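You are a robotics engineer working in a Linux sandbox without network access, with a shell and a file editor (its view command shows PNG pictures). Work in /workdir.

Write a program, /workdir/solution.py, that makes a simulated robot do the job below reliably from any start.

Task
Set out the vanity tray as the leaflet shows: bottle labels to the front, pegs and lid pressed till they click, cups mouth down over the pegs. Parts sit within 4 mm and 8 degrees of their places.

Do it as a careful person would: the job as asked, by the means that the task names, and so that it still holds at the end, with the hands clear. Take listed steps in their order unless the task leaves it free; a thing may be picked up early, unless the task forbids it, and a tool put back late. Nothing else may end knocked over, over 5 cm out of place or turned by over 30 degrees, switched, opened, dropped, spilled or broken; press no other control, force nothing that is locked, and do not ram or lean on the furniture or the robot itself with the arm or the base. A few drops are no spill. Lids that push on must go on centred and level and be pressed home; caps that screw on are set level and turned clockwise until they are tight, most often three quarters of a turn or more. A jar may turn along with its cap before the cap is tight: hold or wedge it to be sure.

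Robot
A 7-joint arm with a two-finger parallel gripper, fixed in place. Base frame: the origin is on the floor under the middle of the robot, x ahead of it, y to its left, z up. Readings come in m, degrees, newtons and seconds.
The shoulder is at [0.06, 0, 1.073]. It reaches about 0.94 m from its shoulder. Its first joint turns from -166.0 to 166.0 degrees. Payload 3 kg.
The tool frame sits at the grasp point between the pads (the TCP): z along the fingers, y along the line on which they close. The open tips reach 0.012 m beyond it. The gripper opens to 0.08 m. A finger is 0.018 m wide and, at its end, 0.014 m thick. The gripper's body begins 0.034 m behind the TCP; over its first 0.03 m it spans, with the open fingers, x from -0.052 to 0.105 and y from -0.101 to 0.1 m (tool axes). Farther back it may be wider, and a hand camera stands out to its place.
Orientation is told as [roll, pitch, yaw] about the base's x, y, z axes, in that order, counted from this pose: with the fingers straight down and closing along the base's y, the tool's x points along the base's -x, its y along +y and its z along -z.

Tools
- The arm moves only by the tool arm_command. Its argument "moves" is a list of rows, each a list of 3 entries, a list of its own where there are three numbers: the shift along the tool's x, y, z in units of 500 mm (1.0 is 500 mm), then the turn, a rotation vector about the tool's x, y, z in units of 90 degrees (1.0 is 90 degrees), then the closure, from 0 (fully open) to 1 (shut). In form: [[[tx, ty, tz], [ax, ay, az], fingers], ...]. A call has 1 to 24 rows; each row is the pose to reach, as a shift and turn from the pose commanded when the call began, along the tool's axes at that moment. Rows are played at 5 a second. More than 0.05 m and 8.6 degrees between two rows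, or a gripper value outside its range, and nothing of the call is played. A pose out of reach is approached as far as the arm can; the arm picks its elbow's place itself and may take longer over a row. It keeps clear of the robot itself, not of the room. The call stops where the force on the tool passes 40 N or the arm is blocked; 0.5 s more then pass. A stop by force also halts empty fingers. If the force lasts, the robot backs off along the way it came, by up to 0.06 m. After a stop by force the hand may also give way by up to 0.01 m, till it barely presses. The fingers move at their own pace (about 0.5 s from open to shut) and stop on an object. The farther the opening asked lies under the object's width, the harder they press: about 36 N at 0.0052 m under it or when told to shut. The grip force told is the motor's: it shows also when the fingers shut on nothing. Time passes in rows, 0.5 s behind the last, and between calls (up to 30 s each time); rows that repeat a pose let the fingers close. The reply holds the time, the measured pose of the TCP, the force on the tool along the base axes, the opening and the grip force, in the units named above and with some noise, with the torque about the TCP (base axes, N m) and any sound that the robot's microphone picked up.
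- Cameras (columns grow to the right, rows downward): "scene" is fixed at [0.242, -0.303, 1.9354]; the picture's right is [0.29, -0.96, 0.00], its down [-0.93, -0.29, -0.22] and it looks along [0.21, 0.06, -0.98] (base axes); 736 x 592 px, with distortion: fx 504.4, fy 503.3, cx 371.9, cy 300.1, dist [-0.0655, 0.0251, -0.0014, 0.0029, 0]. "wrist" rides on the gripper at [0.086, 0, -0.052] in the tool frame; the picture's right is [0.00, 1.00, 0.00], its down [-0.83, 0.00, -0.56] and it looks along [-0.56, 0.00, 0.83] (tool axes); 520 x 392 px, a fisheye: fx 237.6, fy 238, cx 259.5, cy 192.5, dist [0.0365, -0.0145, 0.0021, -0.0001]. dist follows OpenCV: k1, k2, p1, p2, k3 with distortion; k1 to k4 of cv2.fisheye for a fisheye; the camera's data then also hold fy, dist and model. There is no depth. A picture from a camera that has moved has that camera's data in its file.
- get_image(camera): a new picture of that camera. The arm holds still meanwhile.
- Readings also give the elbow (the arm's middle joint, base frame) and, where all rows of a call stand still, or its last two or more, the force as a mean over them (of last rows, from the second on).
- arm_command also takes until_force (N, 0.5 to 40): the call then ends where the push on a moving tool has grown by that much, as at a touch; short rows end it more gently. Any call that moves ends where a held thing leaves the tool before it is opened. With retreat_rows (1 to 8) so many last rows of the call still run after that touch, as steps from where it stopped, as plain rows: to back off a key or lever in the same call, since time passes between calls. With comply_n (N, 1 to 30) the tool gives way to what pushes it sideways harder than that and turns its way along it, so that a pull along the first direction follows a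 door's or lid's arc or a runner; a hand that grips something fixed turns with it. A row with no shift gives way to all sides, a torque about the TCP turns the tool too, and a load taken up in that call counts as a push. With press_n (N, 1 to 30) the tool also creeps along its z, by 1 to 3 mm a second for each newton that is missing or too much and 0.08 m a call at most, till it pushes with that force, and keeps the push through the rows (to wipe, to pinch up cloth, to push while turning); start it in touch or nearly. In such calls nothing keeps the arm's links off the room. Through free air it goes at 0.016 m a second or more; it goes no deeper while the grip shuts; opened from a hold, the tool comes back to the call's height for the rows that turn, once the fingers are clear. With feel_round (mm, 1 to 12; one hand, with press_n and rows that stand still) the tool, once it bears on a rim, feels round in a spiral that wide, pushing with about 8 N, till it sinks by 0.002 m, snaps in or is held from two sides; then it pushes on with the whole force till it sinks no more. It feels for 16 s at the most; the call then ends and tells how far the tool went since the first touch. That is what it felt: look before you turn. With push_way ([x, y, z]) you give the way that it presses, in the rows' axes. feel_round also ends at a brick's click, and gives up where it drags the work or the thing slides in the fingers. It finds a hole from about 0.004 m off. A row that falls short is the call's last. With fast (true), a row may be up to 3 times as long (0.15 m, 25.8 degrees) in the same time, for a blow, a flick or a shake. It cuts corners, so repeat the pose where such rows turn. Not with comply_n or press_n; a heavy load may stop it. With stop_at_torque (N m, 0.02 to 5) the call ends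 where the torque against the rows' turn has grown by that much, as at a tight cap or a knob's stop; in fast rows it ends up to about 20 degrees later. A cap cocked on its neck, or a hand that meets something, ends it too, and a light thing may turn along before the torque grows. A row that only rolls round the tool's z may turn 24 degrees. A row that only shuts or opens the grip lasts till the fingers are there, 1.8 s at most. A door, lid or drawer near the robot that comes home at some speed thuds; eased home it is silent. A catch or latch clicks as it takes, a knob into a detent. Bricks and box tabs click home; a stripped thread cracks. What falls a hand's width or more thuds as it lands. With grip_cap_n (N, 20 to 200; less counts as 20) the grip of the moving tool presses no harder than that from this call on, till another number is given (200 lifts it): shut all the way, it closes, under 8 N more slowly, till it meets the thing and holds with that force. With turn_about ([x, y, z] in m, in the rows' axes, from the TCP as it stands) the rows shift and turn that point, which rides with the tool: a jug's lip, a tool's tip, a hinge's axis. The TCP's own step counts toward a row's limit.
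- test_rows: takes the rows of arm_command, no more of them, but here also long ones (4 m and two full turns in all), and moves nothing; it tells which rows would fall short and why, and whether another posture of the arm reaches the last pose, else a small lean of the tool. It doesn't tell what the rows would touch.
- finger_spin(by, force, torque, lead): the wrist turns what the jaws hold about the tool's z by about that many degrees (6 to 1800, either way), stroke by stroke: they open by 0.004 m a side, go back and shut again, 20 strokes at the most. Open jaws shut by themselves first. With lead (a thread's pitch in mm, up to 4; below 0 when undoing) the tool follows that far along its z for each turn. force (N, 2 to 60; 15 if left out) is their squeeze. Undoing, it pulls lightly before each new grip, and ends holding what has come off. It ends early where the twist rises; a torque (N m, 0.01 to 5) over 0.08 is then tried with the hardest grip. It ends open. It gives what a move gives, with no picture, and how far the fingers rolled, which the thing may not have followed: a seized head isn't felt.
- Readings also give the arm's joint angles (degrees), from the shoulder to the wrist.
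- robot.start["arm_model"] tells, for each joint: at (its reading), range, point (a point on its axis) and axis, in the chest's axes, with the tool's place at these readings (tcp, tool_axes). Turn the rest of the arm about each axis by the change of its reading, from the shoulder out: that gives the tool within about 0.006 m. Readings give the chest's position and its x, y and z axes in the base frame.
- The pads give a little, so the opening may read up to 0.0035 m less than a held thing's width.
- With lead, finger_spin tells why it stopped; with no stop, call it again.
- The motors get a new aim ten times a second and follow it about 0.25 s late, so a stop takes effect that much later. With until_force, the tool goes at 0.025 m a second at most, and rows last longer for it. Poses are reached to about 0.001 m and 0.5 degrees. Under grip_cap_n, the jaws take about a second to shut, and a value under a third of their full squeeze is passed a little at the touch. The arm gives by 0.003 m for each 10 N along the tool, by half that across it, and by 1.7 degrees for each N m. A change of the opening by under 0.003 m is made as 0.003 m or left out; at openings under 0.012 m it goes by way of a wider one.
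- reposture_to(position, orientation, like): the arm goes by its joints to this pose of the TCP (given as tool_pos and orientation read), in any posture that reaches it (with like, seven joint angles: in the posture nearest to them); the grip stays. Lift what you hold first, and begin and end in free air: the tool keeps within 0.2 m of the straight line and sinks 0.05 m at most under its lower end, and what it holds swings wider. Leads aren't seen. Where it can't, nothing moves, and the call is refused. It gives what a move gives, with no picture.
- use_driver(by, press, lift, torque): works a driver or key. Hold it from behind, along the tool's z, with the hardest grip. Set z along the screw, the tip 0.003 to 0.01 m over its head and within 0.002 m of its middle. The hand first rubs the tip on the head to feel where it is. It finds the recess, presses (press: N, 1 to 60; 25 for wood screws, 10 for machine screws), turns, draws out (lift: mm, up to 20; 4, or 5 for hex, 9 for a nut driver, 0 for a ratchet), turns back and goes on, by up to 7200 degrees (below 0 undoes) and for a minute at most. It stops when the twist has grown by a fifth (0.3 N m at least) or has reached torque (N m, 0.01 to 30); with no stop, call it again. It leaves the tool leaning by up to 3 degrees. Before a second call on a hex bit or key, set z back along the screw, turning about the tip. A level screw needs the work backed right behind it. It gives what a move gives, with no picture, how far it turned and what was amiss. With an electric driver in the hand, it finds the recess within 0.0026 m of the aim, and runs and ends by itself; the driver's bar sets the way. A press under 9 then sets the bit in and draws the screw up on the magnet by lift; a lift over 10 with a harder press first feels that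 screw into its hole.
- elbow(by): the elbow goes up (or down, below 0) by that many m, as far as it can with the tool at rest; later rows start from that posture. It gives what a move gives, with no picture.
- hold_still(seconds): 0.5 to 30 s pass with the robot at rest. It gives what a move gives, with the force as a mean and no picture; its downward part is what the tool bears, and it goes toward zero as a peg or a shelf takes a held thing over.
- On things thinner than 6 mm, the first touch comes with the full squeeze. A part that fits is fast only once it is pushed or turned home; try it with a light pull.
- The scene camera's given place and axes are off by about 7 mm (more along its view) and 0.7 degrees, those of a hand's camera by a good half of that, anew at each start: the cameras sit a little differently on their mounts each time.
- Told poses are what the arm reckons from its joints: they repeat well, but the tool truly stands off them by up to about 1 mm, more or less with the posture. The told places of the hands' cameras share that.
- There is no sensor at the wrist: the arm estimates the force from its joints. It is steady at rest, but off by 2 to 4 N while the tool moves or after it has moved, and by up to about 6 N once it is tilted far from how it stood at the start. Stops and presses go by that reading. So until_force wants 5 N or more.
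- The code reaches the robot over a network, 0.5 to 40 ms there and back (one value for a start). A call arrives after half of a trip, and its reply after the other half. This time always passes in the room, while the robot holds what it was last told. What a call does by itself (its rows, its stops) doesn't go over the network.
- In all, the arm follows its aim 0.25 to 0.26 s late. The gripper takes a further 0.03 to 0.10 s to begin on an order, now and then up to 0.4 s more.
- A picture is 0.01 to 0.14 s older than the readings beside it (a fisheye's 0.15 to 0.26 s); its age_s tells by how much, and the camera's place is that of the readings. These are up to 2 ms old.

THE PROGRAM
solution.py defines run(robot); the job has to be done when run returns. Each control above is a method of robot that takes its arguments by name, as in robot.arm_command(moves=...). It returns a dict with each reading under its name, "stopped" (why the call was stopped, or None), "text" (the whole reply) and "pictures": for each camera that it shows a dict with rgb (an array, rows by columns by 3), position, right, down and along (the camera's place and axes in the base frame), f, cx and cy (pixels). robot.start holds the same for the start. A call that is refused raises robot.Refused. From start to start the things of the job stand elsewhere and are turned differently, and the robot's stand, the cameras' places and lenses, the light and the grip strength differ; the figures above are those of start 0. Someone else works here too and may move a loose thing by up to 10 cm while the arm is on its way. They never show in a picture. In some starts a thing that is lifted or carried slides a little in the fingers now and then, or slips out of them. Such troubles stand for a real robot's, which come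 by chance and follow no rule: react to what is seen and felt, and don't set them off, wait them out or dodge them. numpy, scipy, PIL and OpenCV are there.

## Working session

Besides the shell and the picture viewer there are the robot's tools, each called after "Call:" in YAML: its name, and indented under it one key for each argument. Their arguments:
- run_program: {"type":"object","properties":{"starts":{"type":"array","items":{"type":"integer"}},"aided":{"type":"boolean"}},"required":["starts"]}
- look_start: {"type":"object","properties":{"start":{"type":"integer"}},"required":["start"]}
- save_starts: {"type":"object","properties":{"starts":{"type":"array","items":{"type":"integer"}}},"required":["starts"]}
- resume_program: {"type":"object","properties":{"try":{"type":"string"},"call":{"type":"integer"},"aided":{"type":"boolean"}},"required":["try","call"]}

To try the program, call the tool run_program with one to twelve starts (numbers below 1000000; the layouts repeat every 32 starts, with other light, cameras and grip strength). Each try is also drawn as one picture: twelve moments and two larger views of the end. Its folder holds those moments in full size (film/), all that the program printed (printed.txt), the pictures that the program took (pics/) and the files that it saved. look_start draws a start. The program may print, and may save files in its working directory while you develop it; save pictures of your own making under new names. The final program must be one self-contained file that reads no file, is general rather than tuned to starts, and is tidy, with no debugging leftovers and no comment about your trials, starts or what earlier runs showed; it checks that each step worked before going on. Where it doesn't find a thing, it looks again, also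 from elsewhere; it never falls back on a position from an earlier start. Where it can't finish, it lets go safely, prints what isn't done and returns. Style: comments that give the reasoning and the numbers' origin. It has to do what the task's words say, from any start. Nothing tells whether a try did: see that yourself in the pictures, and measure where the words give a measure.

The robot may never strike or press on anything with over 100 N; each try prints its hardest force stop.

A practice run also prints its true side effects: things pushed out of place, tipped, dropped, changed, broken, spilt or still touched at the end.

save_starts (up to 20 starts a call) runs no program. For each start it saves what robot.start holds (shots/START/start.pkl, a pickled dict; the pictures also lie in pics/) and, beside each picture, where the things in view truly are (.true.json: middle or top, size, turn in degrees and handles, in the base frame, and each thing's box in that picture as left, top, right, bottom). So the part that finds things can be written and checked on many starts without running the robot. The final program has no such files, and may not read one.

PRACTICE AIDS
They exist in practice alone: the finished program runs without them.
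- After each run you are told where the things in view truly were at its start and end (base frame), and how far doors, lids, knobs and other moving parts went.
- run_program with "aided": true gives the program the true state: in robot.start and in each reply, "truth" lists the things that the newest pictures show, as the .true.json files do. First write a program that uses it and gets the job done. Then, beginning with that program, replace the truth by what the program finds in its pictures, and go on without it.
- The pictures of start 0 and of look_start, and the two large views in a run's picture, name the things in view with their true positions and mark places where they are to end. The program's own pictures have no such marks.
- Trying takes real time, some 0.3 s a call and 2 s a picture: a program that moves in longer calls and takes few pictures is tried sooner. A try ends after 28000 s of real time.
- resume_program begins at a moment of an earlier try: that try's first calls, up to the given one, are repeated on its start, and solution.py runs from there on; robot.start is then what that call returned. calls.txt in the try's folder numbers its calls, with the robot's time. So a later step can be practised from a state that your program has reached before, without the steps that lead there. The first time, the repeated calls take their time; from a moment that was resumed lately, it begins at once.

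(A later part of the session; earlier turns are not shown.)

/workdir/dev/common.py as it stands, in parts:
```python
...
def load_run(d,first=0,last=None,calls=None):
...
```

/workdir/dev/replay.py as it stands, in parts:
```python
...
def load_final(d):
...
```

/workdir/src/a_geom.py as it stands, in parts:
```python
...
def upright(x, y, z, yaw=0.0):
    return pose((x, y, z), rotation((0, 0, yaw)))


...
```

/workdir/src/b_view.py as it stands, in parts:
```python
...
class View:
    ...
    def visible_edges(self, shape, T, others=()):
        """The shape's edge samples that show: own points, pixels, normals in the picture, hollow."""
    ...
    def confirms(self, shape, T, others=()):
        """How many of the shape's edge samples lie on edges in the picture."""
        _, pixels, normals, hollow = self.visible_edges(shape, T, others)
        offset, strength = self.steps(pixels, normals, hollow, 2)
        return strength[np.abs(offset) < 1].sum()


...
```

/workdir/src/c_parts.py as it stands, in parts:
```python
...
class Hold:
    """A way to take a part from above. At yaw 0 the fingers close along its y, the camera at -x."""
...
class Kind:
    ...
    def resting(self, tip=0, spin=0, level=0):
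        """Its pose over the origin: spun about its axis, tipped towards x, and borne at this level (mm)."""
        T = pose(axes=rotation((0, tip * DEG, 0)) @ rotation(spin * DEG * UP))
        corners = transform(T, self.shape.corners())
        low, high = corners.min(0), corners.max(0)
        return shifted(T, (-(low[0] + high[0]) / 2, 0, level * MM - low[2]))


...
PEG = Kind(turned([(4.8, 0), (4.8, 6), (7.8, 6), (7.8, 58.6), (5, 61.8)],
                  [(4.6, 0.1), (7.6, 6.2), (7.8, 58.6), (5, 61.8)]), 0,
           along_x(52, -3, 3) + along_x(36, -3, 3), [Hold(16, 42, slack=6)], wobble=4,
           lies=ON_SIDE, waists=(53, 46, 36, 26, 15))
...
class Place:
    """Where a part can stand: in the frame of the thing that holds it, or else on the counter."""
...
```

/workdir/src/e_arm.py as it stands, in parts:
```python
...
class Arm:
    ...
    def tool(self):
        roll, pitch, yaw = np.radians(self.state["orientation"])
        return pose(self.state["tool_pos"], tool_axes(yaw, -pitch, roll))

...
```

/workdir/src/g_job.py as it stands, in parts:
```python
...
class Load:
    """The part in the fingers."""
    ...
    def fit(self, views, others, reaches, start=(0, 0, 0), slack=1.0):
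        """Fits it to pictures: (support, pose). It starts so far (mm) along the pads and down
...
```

View /tmp/b.png

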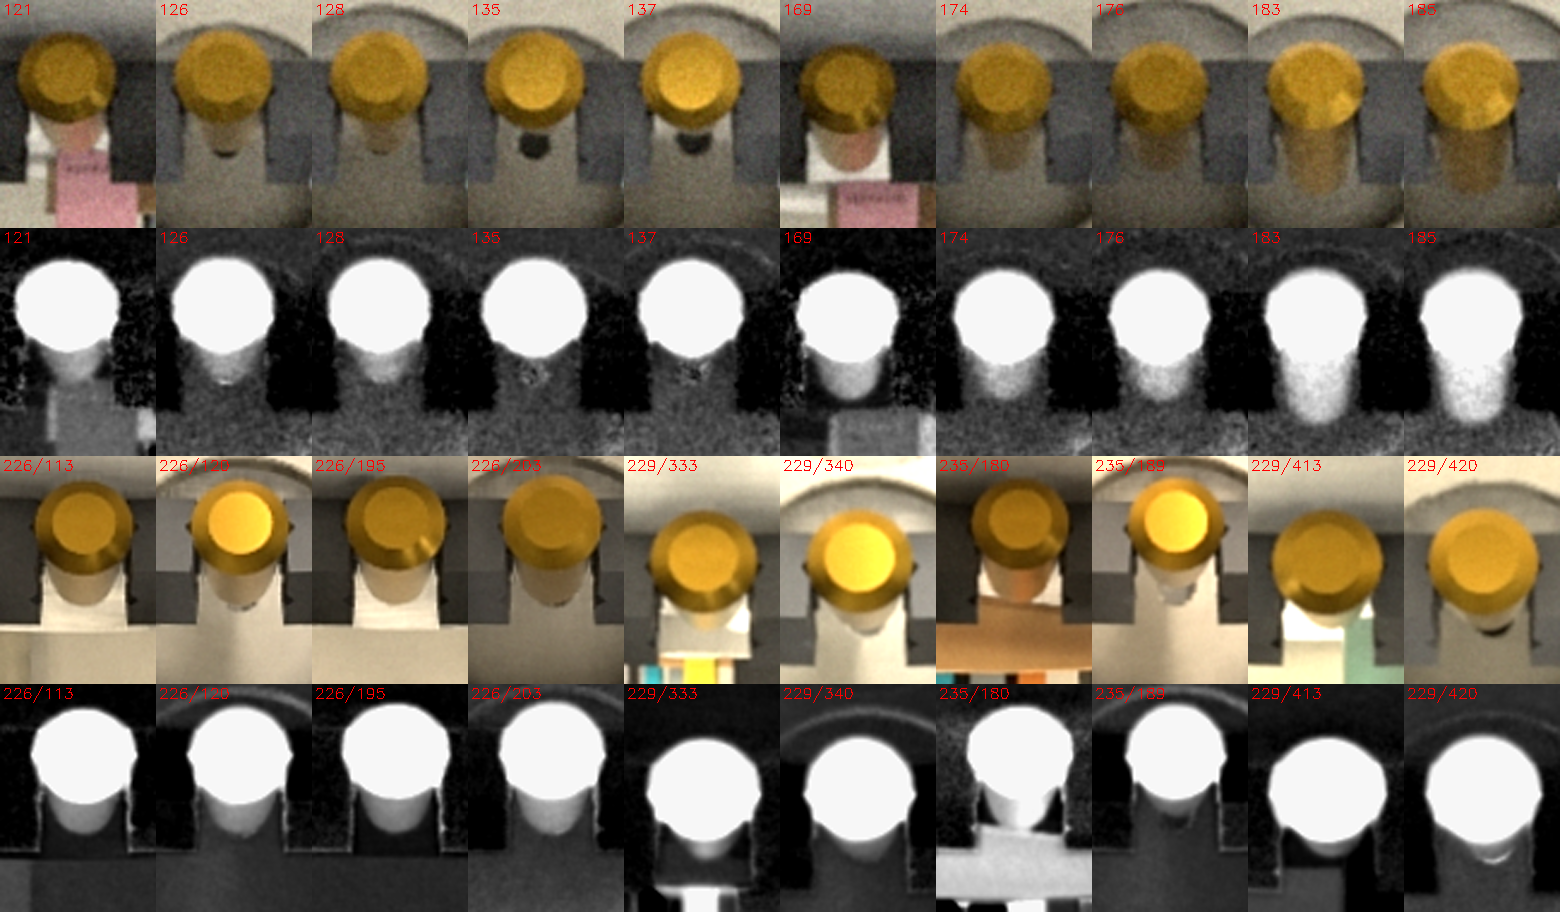

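```bash
cd /workdir && cat > /tmp/s11.py <<'EOF'
exec(open('/workdir/dev/replay.py').read())
from types import SimpleNamespace as NS
np.set_printoptions(precision=1,suppress=True,linewidth=200)
W,view,calls=load_final('runs/044_start25'); th=W.things['left peg']
cases=[]
lie=upright(0.6,0.5,0.74)@PEG.resting(90,0)
def mk(held): return Load(th,NS(hold=Hold(15.6,0)),held,0.014,Place(lie),None)
for d,cs,want in (('226',(118,120),0),('226',(201,203),0),('229',(338,340),0),('235',(187,189),7),('229',(418,420),0),('224',(96,98),0),('224',(190,192),0),('235',(340,342),0),('226',(210,212),'?')):
    L,V=load_run('runs/043_start'+d,calls=cs); cases.append((d+'/%d'%cs[1],V,V[0].meta['held'],want))
held0=cases[0][2]
for g,cs,want in ((121,(126,128),0),(121,(135,137),9),(169,(174,176),0),(169,(183,185),-8)):
    v=view(g,0.014); load=mk(held0)
    s,h=max((load.fit([v],[],(4,3,2,2),(a,k,0),1) for a in (-2.5,0,2.5) for k in (-2,0,2)),key=lambda f:f[0])
    h[:3,:3]=held0[:3,:3]
    cases.append(('25/%d'%cs[1],[view(c,0.014) for c in cs],h,want))
for name,V,held,want in cases:
    print(name,'want',want)
    for lab,vs in (('rgb',V),('yel',[v.yellowness for v in V])):
        load=mk(held); out=[]
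        for turn in (0,-3,3,-7,7,-12,12):
            s,T=load.fit(vs,[],(4,3,2,2),(0,0,turn),2)
            n=sum(v.confirms(PEG.shape,v.tool@T,[]) for v in vs); m=sum(len(v.visible_edges(PEG.shape,v.tool@T,[])[0]) for v in vs)
            ang=np.degrees(Rotation.from_matrix(T[:3,:3]@held[:3,:3].T).as_rotvec()[1])
            out.append('%+5.1f:%.2f %3d/%3d'%(ang,s,n,m))
        print('  ',lab,' | '.join(out))
EOF
python3 /tmp/s11.py; sed -n 95,168p src/b_view.py
```

```text
226/120 want 0
   rgb  -1.1:0.98  54/ 56 |  -1.2:0.94  54/ 56 |  +2.4:0.89  49/ 56 |  -1.5:0.87  55/ 56 |  +8.4:0.87 114/126 | -10.6:0.56  36/ 60 |  +8.2:0.90 116/128
   yel  +0.6:0.38  25/ 60 |  +0.3:0.29  20/ 56 |  +0.7:0.42  26/ 60 |  -7.0:0.16  10/ 56 |  +8.3:0.71  96/132 | -12.0:0.15  10/ 60 | +12.0:0.37  21/ 54
226/203 want 0
   rgb  +0.2:0.70  42/ 60 |  -0.7:0.66  39/ 56 |  +0.4:0.71  43/ 60 |  -2.4:0.52  32/ 56 |  +9.3:0.79 105/128 | -12.2:0.16   9/ 60 | +10.8:0.59  32/ 54
   yel  +0.3:0.47  29/ 64 |  +0.0:0.47  29/ 64 |  +2.4:0.42  25/ 64 |  -7.0:0.16  10/ 56 |  +9.1:0.75 100/134 | -12.1:0.17  10/ 60 | +12.0:0.45  24/ 58
229/340 want 0
   rgb  +0.1:0.87  65/ 70 |  -1.4:0.81  49/ 58 |  +4.3:0.98 124/126 |  -2.4:0.86  47/ 54 |  +4.2:0.97 124/126 | -11.0:0.60  34/ 54 | +10.8:0.66  34/ 50
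   yel  +3.8:0.70  92/128 |  +0.3:0.37  25/ 72 |  +4.4:0.71  91/126 |  -5.7:0.23  15/ 56 |  +6.9:0.34  17/ 50 | -12.0:0.13   7/ 54 | +11.8:0.39  22/ 54
235/189 want 7
   rgb  -0.4:0.77  47/ 56 |  -0.7:0.77  46/ 56 |  +4.4:0.95  61/ 64 |  -6.0:0.61  36/ 56 |  +4.6:0.95  59/ 62 | -10.8:0.49  30/ 60 |  +9.0:0.99 127/128
   yel  +0.9:0.33  20/ 60 |  -0.9:0.30  19/ 60 |  +4.9:0.48  33/ 70 |  -7.0:0.14   9/ 56 |  +8.8:0.75  96/128 | -11.9:0.18  10/ 56 | +12.1:0.41  22/ 54
229/420 want 0
   rgb  +2.8:0.85 103/118 |  -1.5:0.58  32/ 54 |  +2.9:0.88 116/132 |  -2.3:0.57  31/ 54 |  +6.7:0.63  32/ 50 | -11.4:0.45  27/ 54 | +11.0:0.55  29/ 48
   yel  +3.0:0.67  93/132 |  -3.0:0.21  12/ 58 |  +3.3:0.73  95/132 |  -6.9:0.15   8/ 54 |  +7.5:0.26  17/ 54 | -11.9:0.14   8/ 56 | +12.2:0.33  20/ 54
224/98 want 0
   rgb  -0.5:0.81  79/ 94 |  -2.4:0.88  76/ 94 |  +1.3:0.75  78/ 96 |  -5.1:0.73  80/ 94 |  +6.3:0.62  61/ 96 | -12.7:0.50  41/106 | +11.1:0.55  61/100
   yel  -0.4:0.75  79/ 96 |  -2.4:0.80  78/ 96 |  +2.2:0.70  70/ 96 |  -4.7:0.78  77/ 94 |  +6.1:0.56  58/ 96 | -10.5:0.48  48/104 | +10.6:0.57  50/100
224/192 want 0
   rgb  -0.5:0.66  73/ 96 |  -3.0:0.69  68/ 96 |  +3.3:0.61  64/ 96 |  -6.1:0.66  73/ 96 |  +6.7:0.54  46/100 | -14.1:0.38  29/102 | +10.4:0.50  43/100
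   yel  -0.5:0.67  67/ 96 |  -2.9:0.68  68/ 96 |  +2.1:0.65  65/ 96 |  -5.7:0.68  66/ 94 |  +5.9:0.56  60/100 |  -8.8:0.67  66/ 94 | +11.2:0.48  46/100
235/342 want 0
   rgb  +0.7:0.74  69/ 90 |  -2.3:0.77  73/ 92 |  +2.9:0.72  65/ 92 |  -7.1:0.55  39/106 |  +6.8:0.59  55/ 94 | -11.6:0.48  15/ 96 | +11.3:0.52  52/ 94
   yel  -0.2:0.60  61/ 94 |  -2.1:0.61  60/ 94 |  +1.9:0.63  61/ 92 |  -4.6:0.55  64/104 |  +6.1:0.43  46/ 92 |  -9.9:0.34  36/100 | +11.5:0.36  30/ 94
226/212 want ?
   rgb  +1.1:0.59  28/ 64 |  +0.9:0.59  79/132 |  +3.5:0.19  11/ 54 |  -7.8:0.49  32/ 60 |  +7.1:0.20  10/ 54 | -13.2:0.63  38/ 56 | +11.3:0.59  76/122
   yel  -0.0:0.23  27/136 |  -2.3:0.33  29/ 88 |  +3.1:0.28  17/ 58 |  -7.1:0.24  14/ 60 |  +7.0:0.29  17/ 58 | -12.1:0.19  10/ 56 | +10.9:0.72  99/138
25/128 want 0
   rgb  -0.6:0.76  48/ 60 |  -1.0:0.72  48/ 60 |  +2.1:0.72  45/ 62 |  -1.4:0.70  47/ 60 |  +7.7:0.82 114/130 | -12.1:0.18  11/ 54 | +10.9:0.52  32/ 58
   yel  -0.2:0.45  29/ 64 |  -0.4:0.42  29/ 64 |  +2.1:0.44  29/ 66 |  -5.2:0.30  19/ 64 |  +8.1:0.72  99/134 | -12.6:0.14   7/ 56 | +11.6:0.40  23/ 58
25/137 want 9
   rgb  +1.0:0.78  48/ 60 |  +0.8:0.77  49/ 60 |  +6.2:0.90  94/102 |  -5.8:0.38  23/ 60 |  +7.7:0.96 128/134 | -11.6:0.28  16/ 60 | +10.4:0.91  52/ 58
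   yel  +1.1:0.34  22/ 64 |  -0.8:0.28  19/ 64 |  +4.0:0.32  23/ 70 |  -6.9:0.19  10/ 56 |  +7.4:0.72  98/134 | -12.3:0.16   9/ 56 | +12.1:0.37  23/ 62
25/176 want 0
   rgb  -0.1:0.28  14/ 52 |  -2.9:0.19   9/ 48 |  +0.4:0.23  14/ 54 |  -6.9:0.13   7/ 48 |  +6.9:0.20  13/ 46 | -12.1:0.46  27/ 56 | +11.8:0.07   6/ 48
   yel  +1.1:0.33  18/ 50 |  -1.7:0.25  14/ 50 |  +1.5:0.31  18/ 50 |  -5.9:0.25  14/ 52 |  +6.9:0.22  11/ 48 | -12.1:0.18   9/ 56 | +11.9:0.16   6/ 44
25/185 want -8
   rgb  -0.2:0.22  12/ 48 |  -3.1:0.25  11/ 46 |  +2.8:0.24  13/ 52 |  -6.4:0.30  14/ 46 |  +6.9:0.25  13/ 50 | -12.3:0.20  11/ 56 | +12.1:0.07   3/ 40
   yel  +1.0:0.11   5/ 50 |  -3.8:0.26  12/ 50 |  +4.0:0.27  17/ 80 |  -6.8:0.12   6/ 46 |  +7.1:0.13   5/ 40 | -12.4:0.05   3/ 54 | +12.1:0.13   8/ 40
        profile = self.sample(grid, method=cv2.INTER_CUBIC).mean(2)
        slope = profile[:, 2:] - profile[:, :-2]
        size = np.where(hollow[:, None], slope.mean(2), np.sqrt((slope ** 2).mean(2)))
        before, middle, after = size[:, :-2], size[:, 1:-1], size[:, 2:]
        places = across[2:-2]
        merit = np.sqrt(np.maximum(middle, 0)) * np.exp(-0.5 * (places / reach) ** 2)
        merit *= (middle >= before) & (middle > after)
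        best = (np.arange(len(pixels)), merit.argmax(1))
        bend = np.minimum(before[best] - 2 * middle[best] + after[best], -1e-6)
        offset = places[best[1]] + np.clip(0.25 * (before[best] - after[best]) / bend, -0.25, 0.25)
        # The grain makes slopes of up to about 1.5 grey levels a pixel.
        strength = np.clip((middle[best] - 1.5) / 4, 0, 1) * (merit[best] > 0)
        return offset, strength

    def confirms(self, shape, T, others=()):
        """How many of the shape's edge samples lie on edges in the picture."""
        _, pixels, normals, hollow = self.visible_edges(shape, T, others)
        offset, strength = self.steps(pixels, normals, hollow, 2)
        return strength[np.abs(offset) < 1].sum()


@dataclass
class Fit:
    step: np.ndarray      # the numbers that were sought
    support: float        # the share of the visible edges that the pictures confirm
    count: int            # the number of visible edge samples


def fit_edges(shape, placing, sigma, reaches, others=()):
    """Finds the numbers that lay the shape's edges on those in the pictures.

    placing(numbers) gives a (view, camera pose, shape pose) for each picture; sigma tells how far
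    each number may be from zero; reaches are the search widths in pixels, one for each round."""
    sigma = np.array(sigma, float)
    free = np.flatnonzero(sigma > 0)
    step = np.zeros(len(sigma))
    for reach in reaches:
        matches, strengths = [], []
        for view, camera, T in placing(step):
            # Seen from a camera that has moved, the shape is as if it had moved the other way.
            points, pixels, normals, hollow = view.visible_edges(
                shape, view.camera @ inverse(camera) @ T, others)
            offset, strength = view.steps(pixels, normals, hollow, reach)
            matches.append((points, normals, (pixels * normals).sum(1) + offset))
            strengths.append(strength)
        strength = np.concatenate(strengths)

        def misses(numbers):
            return np.concatenate([
                (view.pixels(transform(inverse(camera) @ T, points))[0] * normals).sum(1) - found
                for (view, camera, T), (points, normals, found) in zip(placing(numbers), matches)])

        miss = misses(step)
        probes = np.diag(0.01 * sigma)[free]
        jacobian = np.stack([(misses(step + probe) - miss) / 0.01 for probe in probes], 1)
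        change = np.zeros(len(free))
        for width in np.geomspace(0.6 * reach, max(0.2 * reach, 0.45), 6):
            weight = strength / (1 + ((miss + jacobian @ change) / width) ** 2) ** 2
            # Neighbouring samples err alike, so each counts as if it were 1 pixel uncertain.
            normal = jacobian.T @ (jacobian * weight[:, None]) + np.eye(len(free))
            change = -np.linalg.solve(normal, jacobian.T @ (weight * miss) + step[free] / sigma[free])
        step[free] += change * sigma[free]
    agree = strength * (np.abs(miss + jacobian @ change) < 0.8)
    return Fit(step, agree.sum() / max(len(agree), 1), len(agree))


def fit_pose(shape, T, views, sigma, reaches, others=()):
    """Refines the pose of a shape at rest; sigma is for shifts and turns in the base's axes."""
    def placing(step):
        moved = nudged(T, step)
        return [(view, view.camera, moved) for view in views]

    fit = fit_edges(shape, placing, sigma, reaches, others)
    return nudged(T, fit.step), fit
```

```bash
cd /workdir; wc -l src/*.py; cat dev/ed.py; cat src/g_job.py
```

```text
   260 src/a_geom.py
   168 src/b_view.py
   285 src/c_parts.py
   541 src/d_find.py
   245 src/e_arm.py
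   489 src/f_plan.py
   641 src/g_job.py
    11 src/z_run.py
  2640 total
def sub(f,a,b):
    f='/workdir/src/'+f; s=open(f).read(); assert s.count(a)==1,(f,s.count(a),a); open(f,'w').write(s.replace(a,b))
def between(f,a,b,new):
    f='/workdir/src/'+f; s=open(f).read(); i=s.index(a); j=s.index(b,i) if b else len(s); open(f,'w').write(s[:i]+new+s[j:])


# ----------------------------------------------------------------------------------------------
# The job
# ----------------------------------------------------------------------------------------------

@dataclass
class Load:
    """The part in the fingers."""
    thing: Thing
    grip: Grip
    pose: np.ndarray    # in the tool frame
    width: float        # the opening that was read once it was gripped
    origin: Place
    taken_at: np.ndarray

    @property
    def edge_on(self):
        """Whether the camera sees no more of it than a thin edge."""
        return self.grip.hold.width < 5

    def skin(self):
        return transform(self.pose, self.thing.kind.shape.skin(7 * MM))

    def as_seen(self, step):
        """Its pose in the tool frame after a shift and a turn, and wider between the pads by a share."""
        squash = (self.width / MM + 1) / self.grip.hold.width if self.thing.kind.dent else 1
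        return stepped(step) @ np.diag([1, squash + step[6], 1, 1]) @ self.pose

    def fit(self, views, others, reaches, start=(0, 0, 0), slack=1.0):
        """Fits it to pictures: (support, pose). It starts so far (mm) along the pads and down
        between them, and turned by so many degrees."""
        kind = self.thing.kind
        along, sink, turn = start
        slack = max(slack, 3 * lying(self.origin.pose))     # the tips' mere corners hold it less firmly
        start = np.array([*(along * MM * np.eye(3)[0] - sink * MM * views[0].tool[2, :3]), 0, turn * DEG, 0, 0])
        # The pads give a little. What is held by one end droops, and what came out of a holder may
        # have leant in it. Rounded edges make it look narrower, which must not pass for distance.
        sigma = [0.8 * MM * slack, 0.4 * MM, 0.6 * MM * slack, (1 if self.grip.hold.x else 0.3) * DEG,
                 (0.8 if self.thing.home else 0.4) * DEG * slack, 0.3 * DEG,
                 (2 if kind.dent else 0.5) * MM / np.ptp(transform(self.pose, kind.shape.corners())[:, 1])]
        fit = fit_edges(kind.shape, lambda step: [(view, view.camera, view.tool @ self.as_seen(start + step))
                                                  for view in views], sigma, reaches, others)
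        return fit.support, stepped(start + fit.step) @ self.pose

    def fit_slid(self, views, others, alongs=(0,), sinks=(0,), turns=(0,), slack=3):
        """The best fit among these ways in which it can have slid between the pads."""
        return max((self.fit(views, others, (4, 3, 2, 2), start, slack) for start in product(alongs, sinks, turns)),
                   key=lambda fit: fit[0])


SINKS = range(0, 24, 4)     # mm; a part that has slid farther is no longer between the pads
# The pockets leave about 1 mm of play. A part that lands on the rim twice is tried off by so many
# millimetres along the pads, where the pictures tell least, and across them.
TRIES = [(0, 0), (0, 0), (-1.4, 0), (1.4, 0), (0, -1.4), (0, 1.4), (-2.7, 0), (2.7, 0),
         (-1, -1), (1, 1), (1, -1), (-1, 1), (0, -2.7), (0, 2.7), (-4, 0), (4, 0)]


class Job:
    def __init__(self, robot):
        self.arm = Arm(robot)
        self.world = World()
        self.load = None
        self.astray = []        # things that are not where they were thought to be
        self.cleared = []       # things that only seemed so, for the way the hand looked at them

    # Getting about ---------------------------------------------------------------------------

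    def check_load(self, look=False):
        """Raises trouble if the fingers have lost their load."""
        arm, load = self.arm, self.load
        if load is None:
            return
        if load.thing.kind.dent:    # so light a grip hardly shows in the readings
            there = (not (look or arm.alarmed)
                     or load.fit_slid([arm.look()], self.world.obstacles(), sinks=SINKS)[0] > 0.35)
        else:
            there = arm.width > 0.6 * load.width and arm.state["gripper_force"] > 5
        if not there:
            # It has fallen to the counter, or on to what stands there, somewhere under the hand.
            T = arm.tool @ load.pose
            self.world.put(load.thing, upright(*T[:2, 3], self.world.counter, yaw_of(T)))
            self.load = self.world.carried = None
            load.thing.label = 0
            self.astray.append(load.thing)
            raise Trouble(f"the {load.thing.name} slipped out of the fingers")

    def move(self, poses, **options):
        arm = self.arm
        for _ in range(3):
            arrived = arm.follow(poses, **options)
            self.check_load()
            if arrived:
                return
            if arm.state["stopped"] and not arm.alarmed:
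                break
            poses = poses[np.argmin([gap(arm.tool, T)[0] for T in poses]):]
        else:
            self.untwist()
        raise Trouble(f"the arm did not get there ({arm.state['stopped'] or 'out of reach'})")

    def untwist(self):
        """A wrist that has passed through straight can end up turned over, and stuck at the end of
        its range. It takes a wide swing of the hand to right it, so that is done high over everything."""
        arm = self.arm
        arm.follow([arm.raised(max(self.world.counter + 0.3 - arm.tool[2, 3], 0))], stride=0.02)
        bearing = arm.chain.polar(arm.tool[:3, 3])[0]
        high = pose(arm.chain.shoulder + [0.5 * np.cos(bearing), 0.5 * np.sin(bearing), 0.1], tool_axes(bearing))
        arm.reposture(high, arm.chain.solve(high[None])[0][0])
        note("   untwisted", arm.state["joint angles"])
        self.check_load()

    def route(self, goal):
        """A way to the goal. A load is carried low, so as not to fall far. The empty hand goes high
        if it can, over things that someone may have moved meanwhile."""
        arm, terrain = self.arm, self.world.terrain()
        skin = gripper_skin(max(arm.width, arm.opening))
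        if self.load:
            return plan_route(arm.chain, terrain, arm.tool, arm.joints, goal, np.vstack([skin, self.load.skin()]))
        return (plan_route(arm.chain, terrain, arm.tool, arm.joints, goal, skin, goal[2, 3])
                or plan_route(arm.chain, terrain, arm.tool, arm.joints, goal, skin))

    def travel(self, goal):
        route = self.route(goal)
        if route is None:
            raise Trouble("there is no way to get there")
        self.move(route[:-1])
        self.arm.tidy_posture()     # here it still has room all round
        self.check_load()
        if gap(self.arm.aimed, goal)[0] > 3 * MM:
            self.move([goal])

    def fly(self, position, yaw, tilt):
        """Takes a picture from high over everything; yaw counts from the bearing."""
        arm = self.arm
        bearing, radius = arm.chain.polar(np.array(position))
        for radius in np.clip(radius, 0.40, 0.74) + np.array([0, -0.05, 0.05, -0.1, 0.1, -0.16]):
            place = arm.chain.shoulder[:2] + radius * np.array([np.cos(bearing), np.sin(bearing)])
            route = self.route(pose([*place, position[2]], tool_axes(bearing + yaw * DEG, tilt * DEG)))
            if route:
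                arm.follow(route)
                arm.tidy_posture()
                break
        return arm.look()

    def lower(self, goal, marks=(), force=6):
        """Goes straight down to the goal till it touches; tells how far it stopped short.

        A stop takes effect a quarter of a second late, so it crawls near the marks: the heights
        over the goal at which a touch is to be expected."""
        arm, marks = self.arm, list(marks)
        for _ in range(5):
            before, heights = arm.tool, [max(arm.aimed[2, 3] - goal[2, 3], MM)]
            while heights[-1] > 0:
                near = any(-3 * MM < heights[-1] - mark < 6 * MM for mark in marks)
                heights.append(max(heights[-1] - (1.2 if near else 4) * MM, 0))
            arrived = arm.follow([shifted(goal, height * UP) for height in heights[1:]], until_force=force)
            self.check_load()
            # The force reading jumps by some newtons as the arm sets off, so a stop is a touch
            # only if a second try gets no farther.
            if arrived or before[2, 3] - arm.tool[2, 3] < 0.8 * MM:
                break
            marks.append(arm.tool[2, 3] - goal[2, 3])
        short = arm.tool[2, 3] - goal[2, 3]
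        if arrived and short > MM:      # it bears too lightly for a stop, but would jolt as the fingers open
            arm.follow([arm.raised(short)])
        return short

    # Surveying -------------------------------------------------------------------------------

    def find_tray(self):
        self.arm.follow([self.arm.raised(1.12 - self.arm.tool[2, 3])])
        tray = self.world.tray
        for bearing in np.radians([20, -20, 55, -55, 0]):
            out = np.array([np.cos(bearing), np.sin(bearing)])
            view = self.fly((*(self.arm.chain.shoulder[:2] + 0.52 * out), 1.14), 0, -10)
            search = Search([view], upright(*0.5 * out, COUNTER, bearing), (1.0, 1.2), 5 * MM)
            for T in search.candidates(tray, 3):
                T, fit = fit_pose(TRAY.shape, T, [view], [0.01, 0.01, 0.01, 0.01, 0.01, 0.05], (5, 3, 2))
                if fit.support > 0.6 and fit.count > 250:
                    tray.pose = upright(*T[:2, 3], COUNTER, yaw_of(T))
                    return view
        raise Trouble("the tray is nowhere to be seen")

    def calibrate(self, views, doubt):
        """Finds how the hand camera really sits, and the tray, from pictures taken all round it.
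        The camera is turned about the pads, and shifted by about doubt at most."""
        def placing(step):
            mount = pose(PAD_TIPS) @ stepped(step) @ pose(-PAD_TIPS) @ self.arm.mount
            return [(view, view.tool @ mount, nudged(start, step[6:])) for view in views]

        start = self.world.tray.pose
        sigma = [doubt] * 3 + [0.5 * DEG] * 3 + [0.01, 0.01, 2 * MM, 0, 0, 2 * DEG]     # the tray lies flat
        fit = fit_edges(TRAY.shape, placing, sigma, (12, 9, 6, 4, 3, 2, 2))
        for view, camera, tray in placing(fit.step):
            view.camera = camera
        self.arm.mount = inverse(view.tool) @ camera
        self.world.tray.pose, self.world.counter = tray, tray[2, 3]
        note("calibrated", round(fit.support, 3), 1000 * (place_by_pads(views) - self.arm.mount[:3, 3]))

    def sweep(self, turn=0, height=0.34):
        """Pictures of the counter all round the tray."""
        stations = [(0.44, 0, 175, -22), (0.22, 0.02, 175, -22), (-0.2, 0.1, 175, -22), (-0.42, 0.08, 175, -22),
                    (-0.44, -0.12, 0, -15), (-0.22, -0.16, 0, -15), (0.2, -0.16, 0, -15), (0.44, -0.14, 0, -15)]
        return [self.fly(transform(self.world.tray.pose, (x, y, height)), yaw + turn, tilt)
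                for x, y, yaw, tilt in stations]

    def survey(self):
        world = self.world
        views = [self.find_tray()]
        over = transform(world.tray.pose, (0, -0.04, 0.29))
        views += [self.fly(over, yaw, tilt) for yaw, tilt in ((-85, 0), (0, 18), (0, -25), (90, 0), (175, 0))]
        self.calibrate(views, 5 * MM)
        # From afar a shift of the camera looks much like a turn; the pads, close by, tell them apart.
        self.arm.mount[:3, 3] = place_by_pads(views)
        self.calibrate(views, 0)
        views += self.sweep()
        world.take_stock(views)
        if len(world.standing()) < len(world.things):
            world.take_stock(views + self.sweep(turn=-80, height=0.31))
        corners = np.vstack([transform(T, shape.corners()) for shape, T in world.obstacles()])
        world.extent = Delaunay(corners[corners[:, 2] < world.counter + 5 * MM, :2])

    def look_round(self, thing, near):
        """Seeks a thing about this pose, from two sides or four: (sighting, pictures)."""
        views = []
        for yaws in ((0, 180), (90, -90)):
            views += [self.fly((*thing.kind.middle(near)[:2], self.world.counter + 0.29), yaw, -22) for yaw in yaws]
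            sighting = self.world.search_round(thing, near, views)
            note(f"   relocate {thing.name} {sighting.rating:.2f}", sighting.pose is not None and (sighting.pose[:3, 3] - near[:3, 3]) * 1000, 0 if sighting.pose is None else round(lean_of(sighting.pose) / DEG))
            # What lies may be propped on something, which takes pictures from all sides to tell.
            # From two opposite sides it can even seem to stand, so those must not mislead twice.
            if (sighting.rating > (SURE if sighting.host else PLAIN) and lean_of(sighting.pose) < 5 * DEG
                    and thing not in self.cleared):
                break
        return sighting, views

    def seek(self, thing):
        """Looks for a thing that is not where it was: near there, and unless it is plain to see
        there, all over the counter. If it is nowhere, it is left without a pose."""
        world, near, best, views = self.world, thing.pose, Sighting(), []
        if near is None and thing.home and world.home(thing).host.pose is not None:
            near = world.home(thing).pose
        if near is not None:
            best, views = self.look_round(thing, near)
        if best.rating < (SURE if best.host else PLAIN):
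            search = world.whole_counter(views + self.sweep(-40, 0.31), thing, *world.contents(thing))
            afar = world.search_for(thing, search, groups=3)
            note(f"   afar {afar.rating:.2f}")
            promising = afar.rating > max(best.rating - 0.1, GONE)
            if promising and (best.rating < SURE or gap(afar.pose, best.pose)[0] > 0.1):
                best, views = max((best, views), self.look_round(thing, afar.pose), key=lambda pair: pair[0].rating)
        if best.rating > SURE:
            world.accept(thing, best, views)
        else:
            world.forget(thing)

    # Taking ----------------------------------------------------------------------------------

    def approach(self, move):
        """Comes down over the part; tells whether all is still as the move was planned for."""
        thing, world, arm, planned = move.thing, self.world, self.arm, move.thing.pose
        arm.opening = move.grip.opening
        hover = over(thing, planned @ move.grip.tool, arm.opening)
        high = shifted(hover, max(world.counter + 0.24 - hover[2, 3], 0.03) * UP)
        views = []
        if self.route(high):
            self.travel(high)
            views.append(arm.look())
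            loose = [other for other in world.standing(*self.cleared) if not other.host]
< truncated lines 285-384 >
...om):
        """The tool raised till the part that it holds is so far over all that is under it."""
        headroom = self.world.terrain().headroom(transform(tool, self.load.skin()), 2)
        return shifted(tool, (room - headroom) * UP)

    def feel_foot(self, place):
        """Finds by touch how far the part has slid, by setting it on the rim beside its place."""
        arm, load = self.arm, self.load
        on_rim = shifted(self.aim(place), place.depth * UP)
        # Off to the side of a pad, the push can't turn it between the pads.
        sides = np.sign([-load.pose[1, 3]]) if load.grip.hold.x else (1, -1)
        tools = np.array([shifted(on_rim, side * off * MM * unit(on_rim[:3, 1] * [1, 1, 0]))
                          for off in (7, 4) for side in sides])
        margins = self.world.terrain().margin(carried(tools, gripper_skin(arm.width)))
        beside = tools[np.minimum(margins, 4).argmax()]
        self.move([shifted(beside, (arm.tool[2, 3] - beside[2, 3]) * UP)])
        sunk = self.lower(shifted(beside, -0.012 * UP), marks=np.arange(0, 0.04, 0.006)) - 0.012
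        note("  felt", round(1000 * sunk, 1), _n())
        self.move([arm.raised(0.008)])
        if abs(sunk) > 2.5 * MM:
            load.pose = inverse(arm.tool) @ shifted(arm.tool @ load.pose, -sunk * UP)

    def gauge(self, place, views, landed, feel):
        """Finds how the part sits in the fingers now, and how a bottle's label faces in them."""
        load, others = self.load, self.world.obstacles()
        kind, sinks = load.thing.kind, SINKS
        before = load.pose  # dev

        def compare():
            still = load.fit(views, others, (3, 2, 2))
            moved = load.fit_slid(views, others, (0, -5, 5) if landed else (0,), sinks)
            return still, moved, abs(views[0].tool[2] @ (moved[1] - still[1])[:, 3]) > 3 * MM

        (support, held), (rival, slid), sunk = compare()
        note(f"  gauge {support:.2f}", 1000 * (held - before)[:3, 3], f"slid {rival:.2f}", 1000 * (slid - before)[:3, 3], _n())
        if rival < 0.35:
            self.check_load(look=True)
        # Rims behind the part can pass for its own edges, so it takes a touch to prove that it has sunk.
        if place.snug(kind) and (feel or sunk and rival > support + 0.15):
            self.feel_foot(place)
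            sinks = (0,)
            (support, held), (rival, slid), sunk = compare()
        if rival > support + (0.25 if sunk else 0.04):
            support, held = rival, slid
        # What was picked up askew, or has landed on a rim, may have turned between the pads.
        askew = lean_of(load.origin.pose) > 5 * DEG
        if askew or landed:
            rival, turned = load.fit_slid(views, others, sinks=(0,) if support > 0.45 else sinks,
                                          turns=(0, -3, 3, -7, 7, -12, 12), slack=2)
            note(f"  refit {support:.2f} turned {rival:.2f}", 1000 * (turned - load.pose)[:3, 3], round(gap(turned, load.pose)[1] / DEG))
            held = turned if rival > support + (0.1 if askew else 0.2) else held
        load.pose = held
        if kind is BOTTLE and not lying(load.origin.pose):
            turn = label_turn(load.thing, [(view, view.tool @ held) for view in views], others)
            note("  label", turn and round(turn / DEG))
            if turn is not None:
                load.pose, load.thing.label = held @ upright(0, 0, 0, turn), 1e3 * np.abs(wrap(ROUND_ABOUT))
            elif place.host:
                load.thing.label = 0
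                raise Trouble("its label is not where it seemed to be")

    def line_up(self, place, landed, feel):
        """Looks at the part and its place from two heights over it, and corrects for both."""
        arm, world, load, views = self.arm, self.world, self.load, []
        for room in (0.04, 0.02):
            self.move([self.clear_of(self.aim(place), room)], stride=0.02)
            views.append(arm.look())
        if not load.edge_on:
            self.gauge(place, views, landed, feel)
        elif place.host:    # it hardly shows against the tray
            self.feel_foot(place)
        if place.host:
            for view in views:
                view.own.append((load.thing.kind.shape, view.tool @ load.pose))
            world.realign(place.host, views)
        if world.terrain().headroom(transform(self.aim(place), gripper_skin(load.grip.opening)), 0) < -2 * MM:
            raise Trouble("held as it is now, it leaves the hand no room")

    def insert(self, place, offset):
        """Lowers the part at its place, off by so much; tells how high it stuck, or 0 if it is in."""
        arm, load = self.arm, self.load
        home = shifted(self.aim(place), offset)
        start = shifted(home, (place.depth + 6 * MM) * UP)
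        self.move([shifted(start, max(arm.tool[2, 3] - start[2, 3], 0) * UP)], stride=0.012)
        arm.clicked = False
        height = self.lower(shifted(home, -3 * MM * UP), marks=(place.depth + 3 * MM, 3 * MM)) - 3 * MM
        # If the floor does not come, the part has been pushed up in the fingers. But a cup is held
        # too lightly for the floor to be felt.
        if height < -2.4 * MM and not load.thing.kind.dent:
            height = self.lower(shifted(home, -0.013 * UP), marks=(0.004, 0.01)) - 0.013
        note("  lowered", 1000 * offset[:2], 1000 * (arm.tool - home)[:3, 3], "of", place.depth * 1000, arm.state["ft_force"], _n())
        if not (load.thing.clicks and place.host and place.host.name == load.thing.seat[0]):
            low, high = (-0.012, 3 * MM) if place.snug(load.thing.kind) else (-np.inf, 0.022)
            return 0 if low < height <= high else height
        # A peg that is held crosswise would be turned in the fingers if it were pushed beside its hole.
        if not arm.clicked and not lying(load.origin.pose):
            # The arm gives by some millimetres for each 10 N, so it is sent well past the seat.
            arm.follow([arm.raised(-0.022)], stride=1.1 * MM, until_force=22)
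            note("  pushed", arm.clicked, 1000 * (arm.tool - home)[:3, 3], arm.state["ft_force"])
        if not arm.clicked:
            arm.feel_round(force=25, spiral=5)
            note("  pressed", arm.clicked, 1000 * (arm.tool - home)[:3, 3], arm.state["ft_force"], arm.state["stopped"])
        return 0 if arm.clicked else max(height, place.depth)

    def prop(self):
        """Leans the sign on the back wall of its slot; tells its pose there.

        Upright on its thin foot it tips at the least jolt, by the 10 degrees that the slot allows."""
        arm, load = self.arm, self.load
        rim = pose((0, 0, load.thing.depth * MM))
        leaning = arm.tool @ load.pose @ rim @ stepped([0, 1.8 * MM, 0, -2 * DEG, 0, 0]) @ inverse(rim)
        tool = leaning @ inverse(load.pose)
        self.move([arm.raised(2 * MM), shifted(tool, 2 * MM * UP)], stride=2 * MM)
        self.lower(shifted(tool, -2 * MM * UP), marks=(2 * MM,))
        return leaning

    def release(self, T):
        """Lets go of the part, which is now at T, and lifts the hand off it."""
        load, arm = self.load, self.arm
        self.world.put(load.thing, T)
        self.load = self.world.carried = None
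        arm.set_opening(load.grip.opening)
        back = drawn_back(arm.aimed)
        self.move([back] * (back is not arm.aimed) + [over(load.thing, back, arm.opening)], stride=0.012)

    def set_down(self, place):
        thing, arm = self.load.thing, self.arm
        if not place.host:      # it sits a little off in the fingers, which may take another turn of the hand
            middle = thing.kind.middle(place.pose)
            options = (Place(swung(place.pose, middle, turn * DEG)) for turn in (0, 10, -10, 20, -20))
            place = next((each for each in options if self.route(self.clear_of(self.aim(each), 0.04))), place)
        self.travel(self.clear_of(self.aim(place), 0.04))
        offsets = np.pad(TRIES, ((0, 0), (0, 1))) @ rotation(tool_angles(arm.tool)[0] * UP).T * MM
        if thing.clicks:    # it feels for its seat by itself, and each miss turns it farther in the fingers
            offsets = offsets[:2 if lying(self.load.origin.pose) else 4]
        height = 0
        for count, offset in enumerate(offsets if place.snug(thing.kind) else offsets[:1]):
            # If it was not the rim that stopped it, it has slid in the fingers.
            slid = count > 0 and abs(height - place.depth) > 3 * MM
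            if slid or count in (0, 1, 4, 10):
                self.line_up(place, landed=count > 0, feel=slid)
            height = self.insert(place, offset)
            if not height:
                break
            over_rim = self.aim(place)[2, 3] + place.depth + 6 * MM
            self.move([arm.raised(max(over_rim - arm.tool[2, 3], 6 * MM))], stride=0.012)
        else:
            raise Trouble(f"the {thing.name} does not go in")
        thing.host, thing.clicked = place.host, arm.clicked
        self.release(self.prop() if thing.kind is SIGN and place.host else place.pose)
        self.confirm(thing, place)

    def confirm(self, thing, place):
        """Looks whether the part has stayed as it was set; if it seems not, from other sides too."""
        world, views = self.world, [self.arm.look()]
        for yaw in (90, -90, None):
            T, rating = (world.pinpoint(thing, views) if thing.kind is SOAP
                         else world.remeasure(thing, views, 1.5 * MM))
            askew, rival = world.best(thing, caught(thing.kind, place), views, 1.5 * MM)
            note(f"  after {rating:.2f} rival {rival:.2f}", 1000 * (T[:3, 3] - place.pose[:3, 3]), round(gap(T, place.pose)[1] / DEG, 1))
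            if rating > max(rival + 0.06, FOUND) and gap(T, place.pose)[1] < 5 * DEG or yaw is None:
                break
            views.append(self.fly(place.pose[:3, 3] + 0.25 * UP, yaw, -22))
        if thing.kind is BOTTLE and place.host:
            turn = label_turn(thing, [(views[0], T)], world.obstacles(thing))
            note("  label after", turn and round(turn / DEG))
            if turn and abs(turn) > 9 * DEG:    # from up here it is read to within 6 degrees
                T = T @ upright(0, 0, 0, turn)
        world.put(thing, askew if rival > rating + 0.1 else T)
        if max(rating, rival) > GONE:
            world.check_seat(thing)
        else:
            self.astray.append(thing)

    def recover(self):
        """After trouble: puts back what is still in the fingers, and lifts the hand clear."""
        if self.load:
            load = self.load
            # Back where it was; on the counter, so turned that the hand is as it was when it took it.
            back = load.taken_at @ load.pose
            back = back if lying(back) else upright(*load.origin.pose[:3, 3], yaw_of(back))
            try:
                self.set_down(load.origin if load.origin.host else Place(back))
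            except Trouble as trouble:
                print(f"While putting the {load.thing.name} back: {trouble}.")
        self.let_go()

    def let_go(self):
        """Lowers what is in the fingers on to whatever is under it, opens, and lifts the hand clear."""
        arm, world = self.arm, self.world
        if self.load:
            thing = self.load.thing
            try:
                self.lower(arm.raised(world.counter - transform(arm.tool, self.load.skin())[:, 2].min()))
                self.astray.append(thing)
                self.release(arm.tool @ self.load.pose)
            except Trouble as trouble:
                print(f"While letting go of the {thing.name}: {trouble}.")
        arm.set_opening(min(max(arm.opening, arm.width + 8 * MM), FULL_OPENING))
        arm.follow([arm.raised(max(world.counter + 0.22 - arm.tool[2, 3], 0))], stride=0.02)

    # The whole -------------------------------------------------------------------------------

    def round_up(self):
        """Finds the things that have gone astray, holders first, since their contents go with them."""
        astray, self.astray = self.astray, []
        astray += [thing.host for thing in astray if not thing.seated and thing.host is not self.world.tray]
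        for thing in self.world.things.values():
            if thing in astray:
                self.seek(thing)
                if thing.pose is not None:
                    self.cleared.append(thing)
                    self.world.check_seat(thing)

    def see_to(self, thing):
        """Gets one part into its seat."""
        troubles = 0
        for _ in range(16):
            move = NO_MOVE
            try:
                if thing.pose is None:
                    self.astray.append(thing)
                self.round_up()
                if thing.pose is None:
                    print(f"The {thing.name} is nowhere to be seen.")
                    note("TROUBLE lost", thing.name)
                    return
                if thing.seated or not self.world.ready_for(thing):
                    return
                move = next_move(self.arm, self.world, thing)
                if np.isinf(move.cost):
                    print(f"There is no way to take the {thing.name} and set it in.")
                    note("TROUBLE no way", thing.name)
                    return
                note(move.thing.name, "seat" if move.place.host else "SHOVE" if move.shove else "ASIDE", "cost %.1f" % move.cost, "w", move.grip.hold.width, (tool_angles(move.thing.pose @ move.grip.tool)[:2] / DEG).round(), "call", _n())
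                if not self.approach(move):
                    continue
                if move.shove:
                    self.shove(move)
                else:
                    self.take(move)
                    self.set_down(move.place)
            except Trouble as trouble:
                print(f"{thing.name}: {trouble}.")
                note("TROUBLE", trouble, _n())
                self.recover()
                if move.grip:
                    move.thing.failed += (move.grip,)
                troubles += 1
                if troubles == 5:
                    return

    def inspect(self):
        """Looks the tray over; what does not show in its seat any more is sought."""
        world = self.world
        for x in (-0.13, 0.13):
            view = self.fly(transform(world.tray.pose, (x, -0.03, 0.27)), 0, -5)
            self.astray += world.missing([thing for thing in world.standing() if thing.seated], view)
        self.round_up()

    def work(self):
        """Goes through the leaflet, and again for whatever is left."""
        self.survey()
        parts = [thing for thing in self.world.things.values() if thing.seat]
        for _ in range(3):
            for part in parts:
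                if not part.seated and self.world.ready_for(part):
                    part.failed = ()
                    self.see_to(part)
            self.inspect()
            if all(part.seated for part in parts):
                break
```

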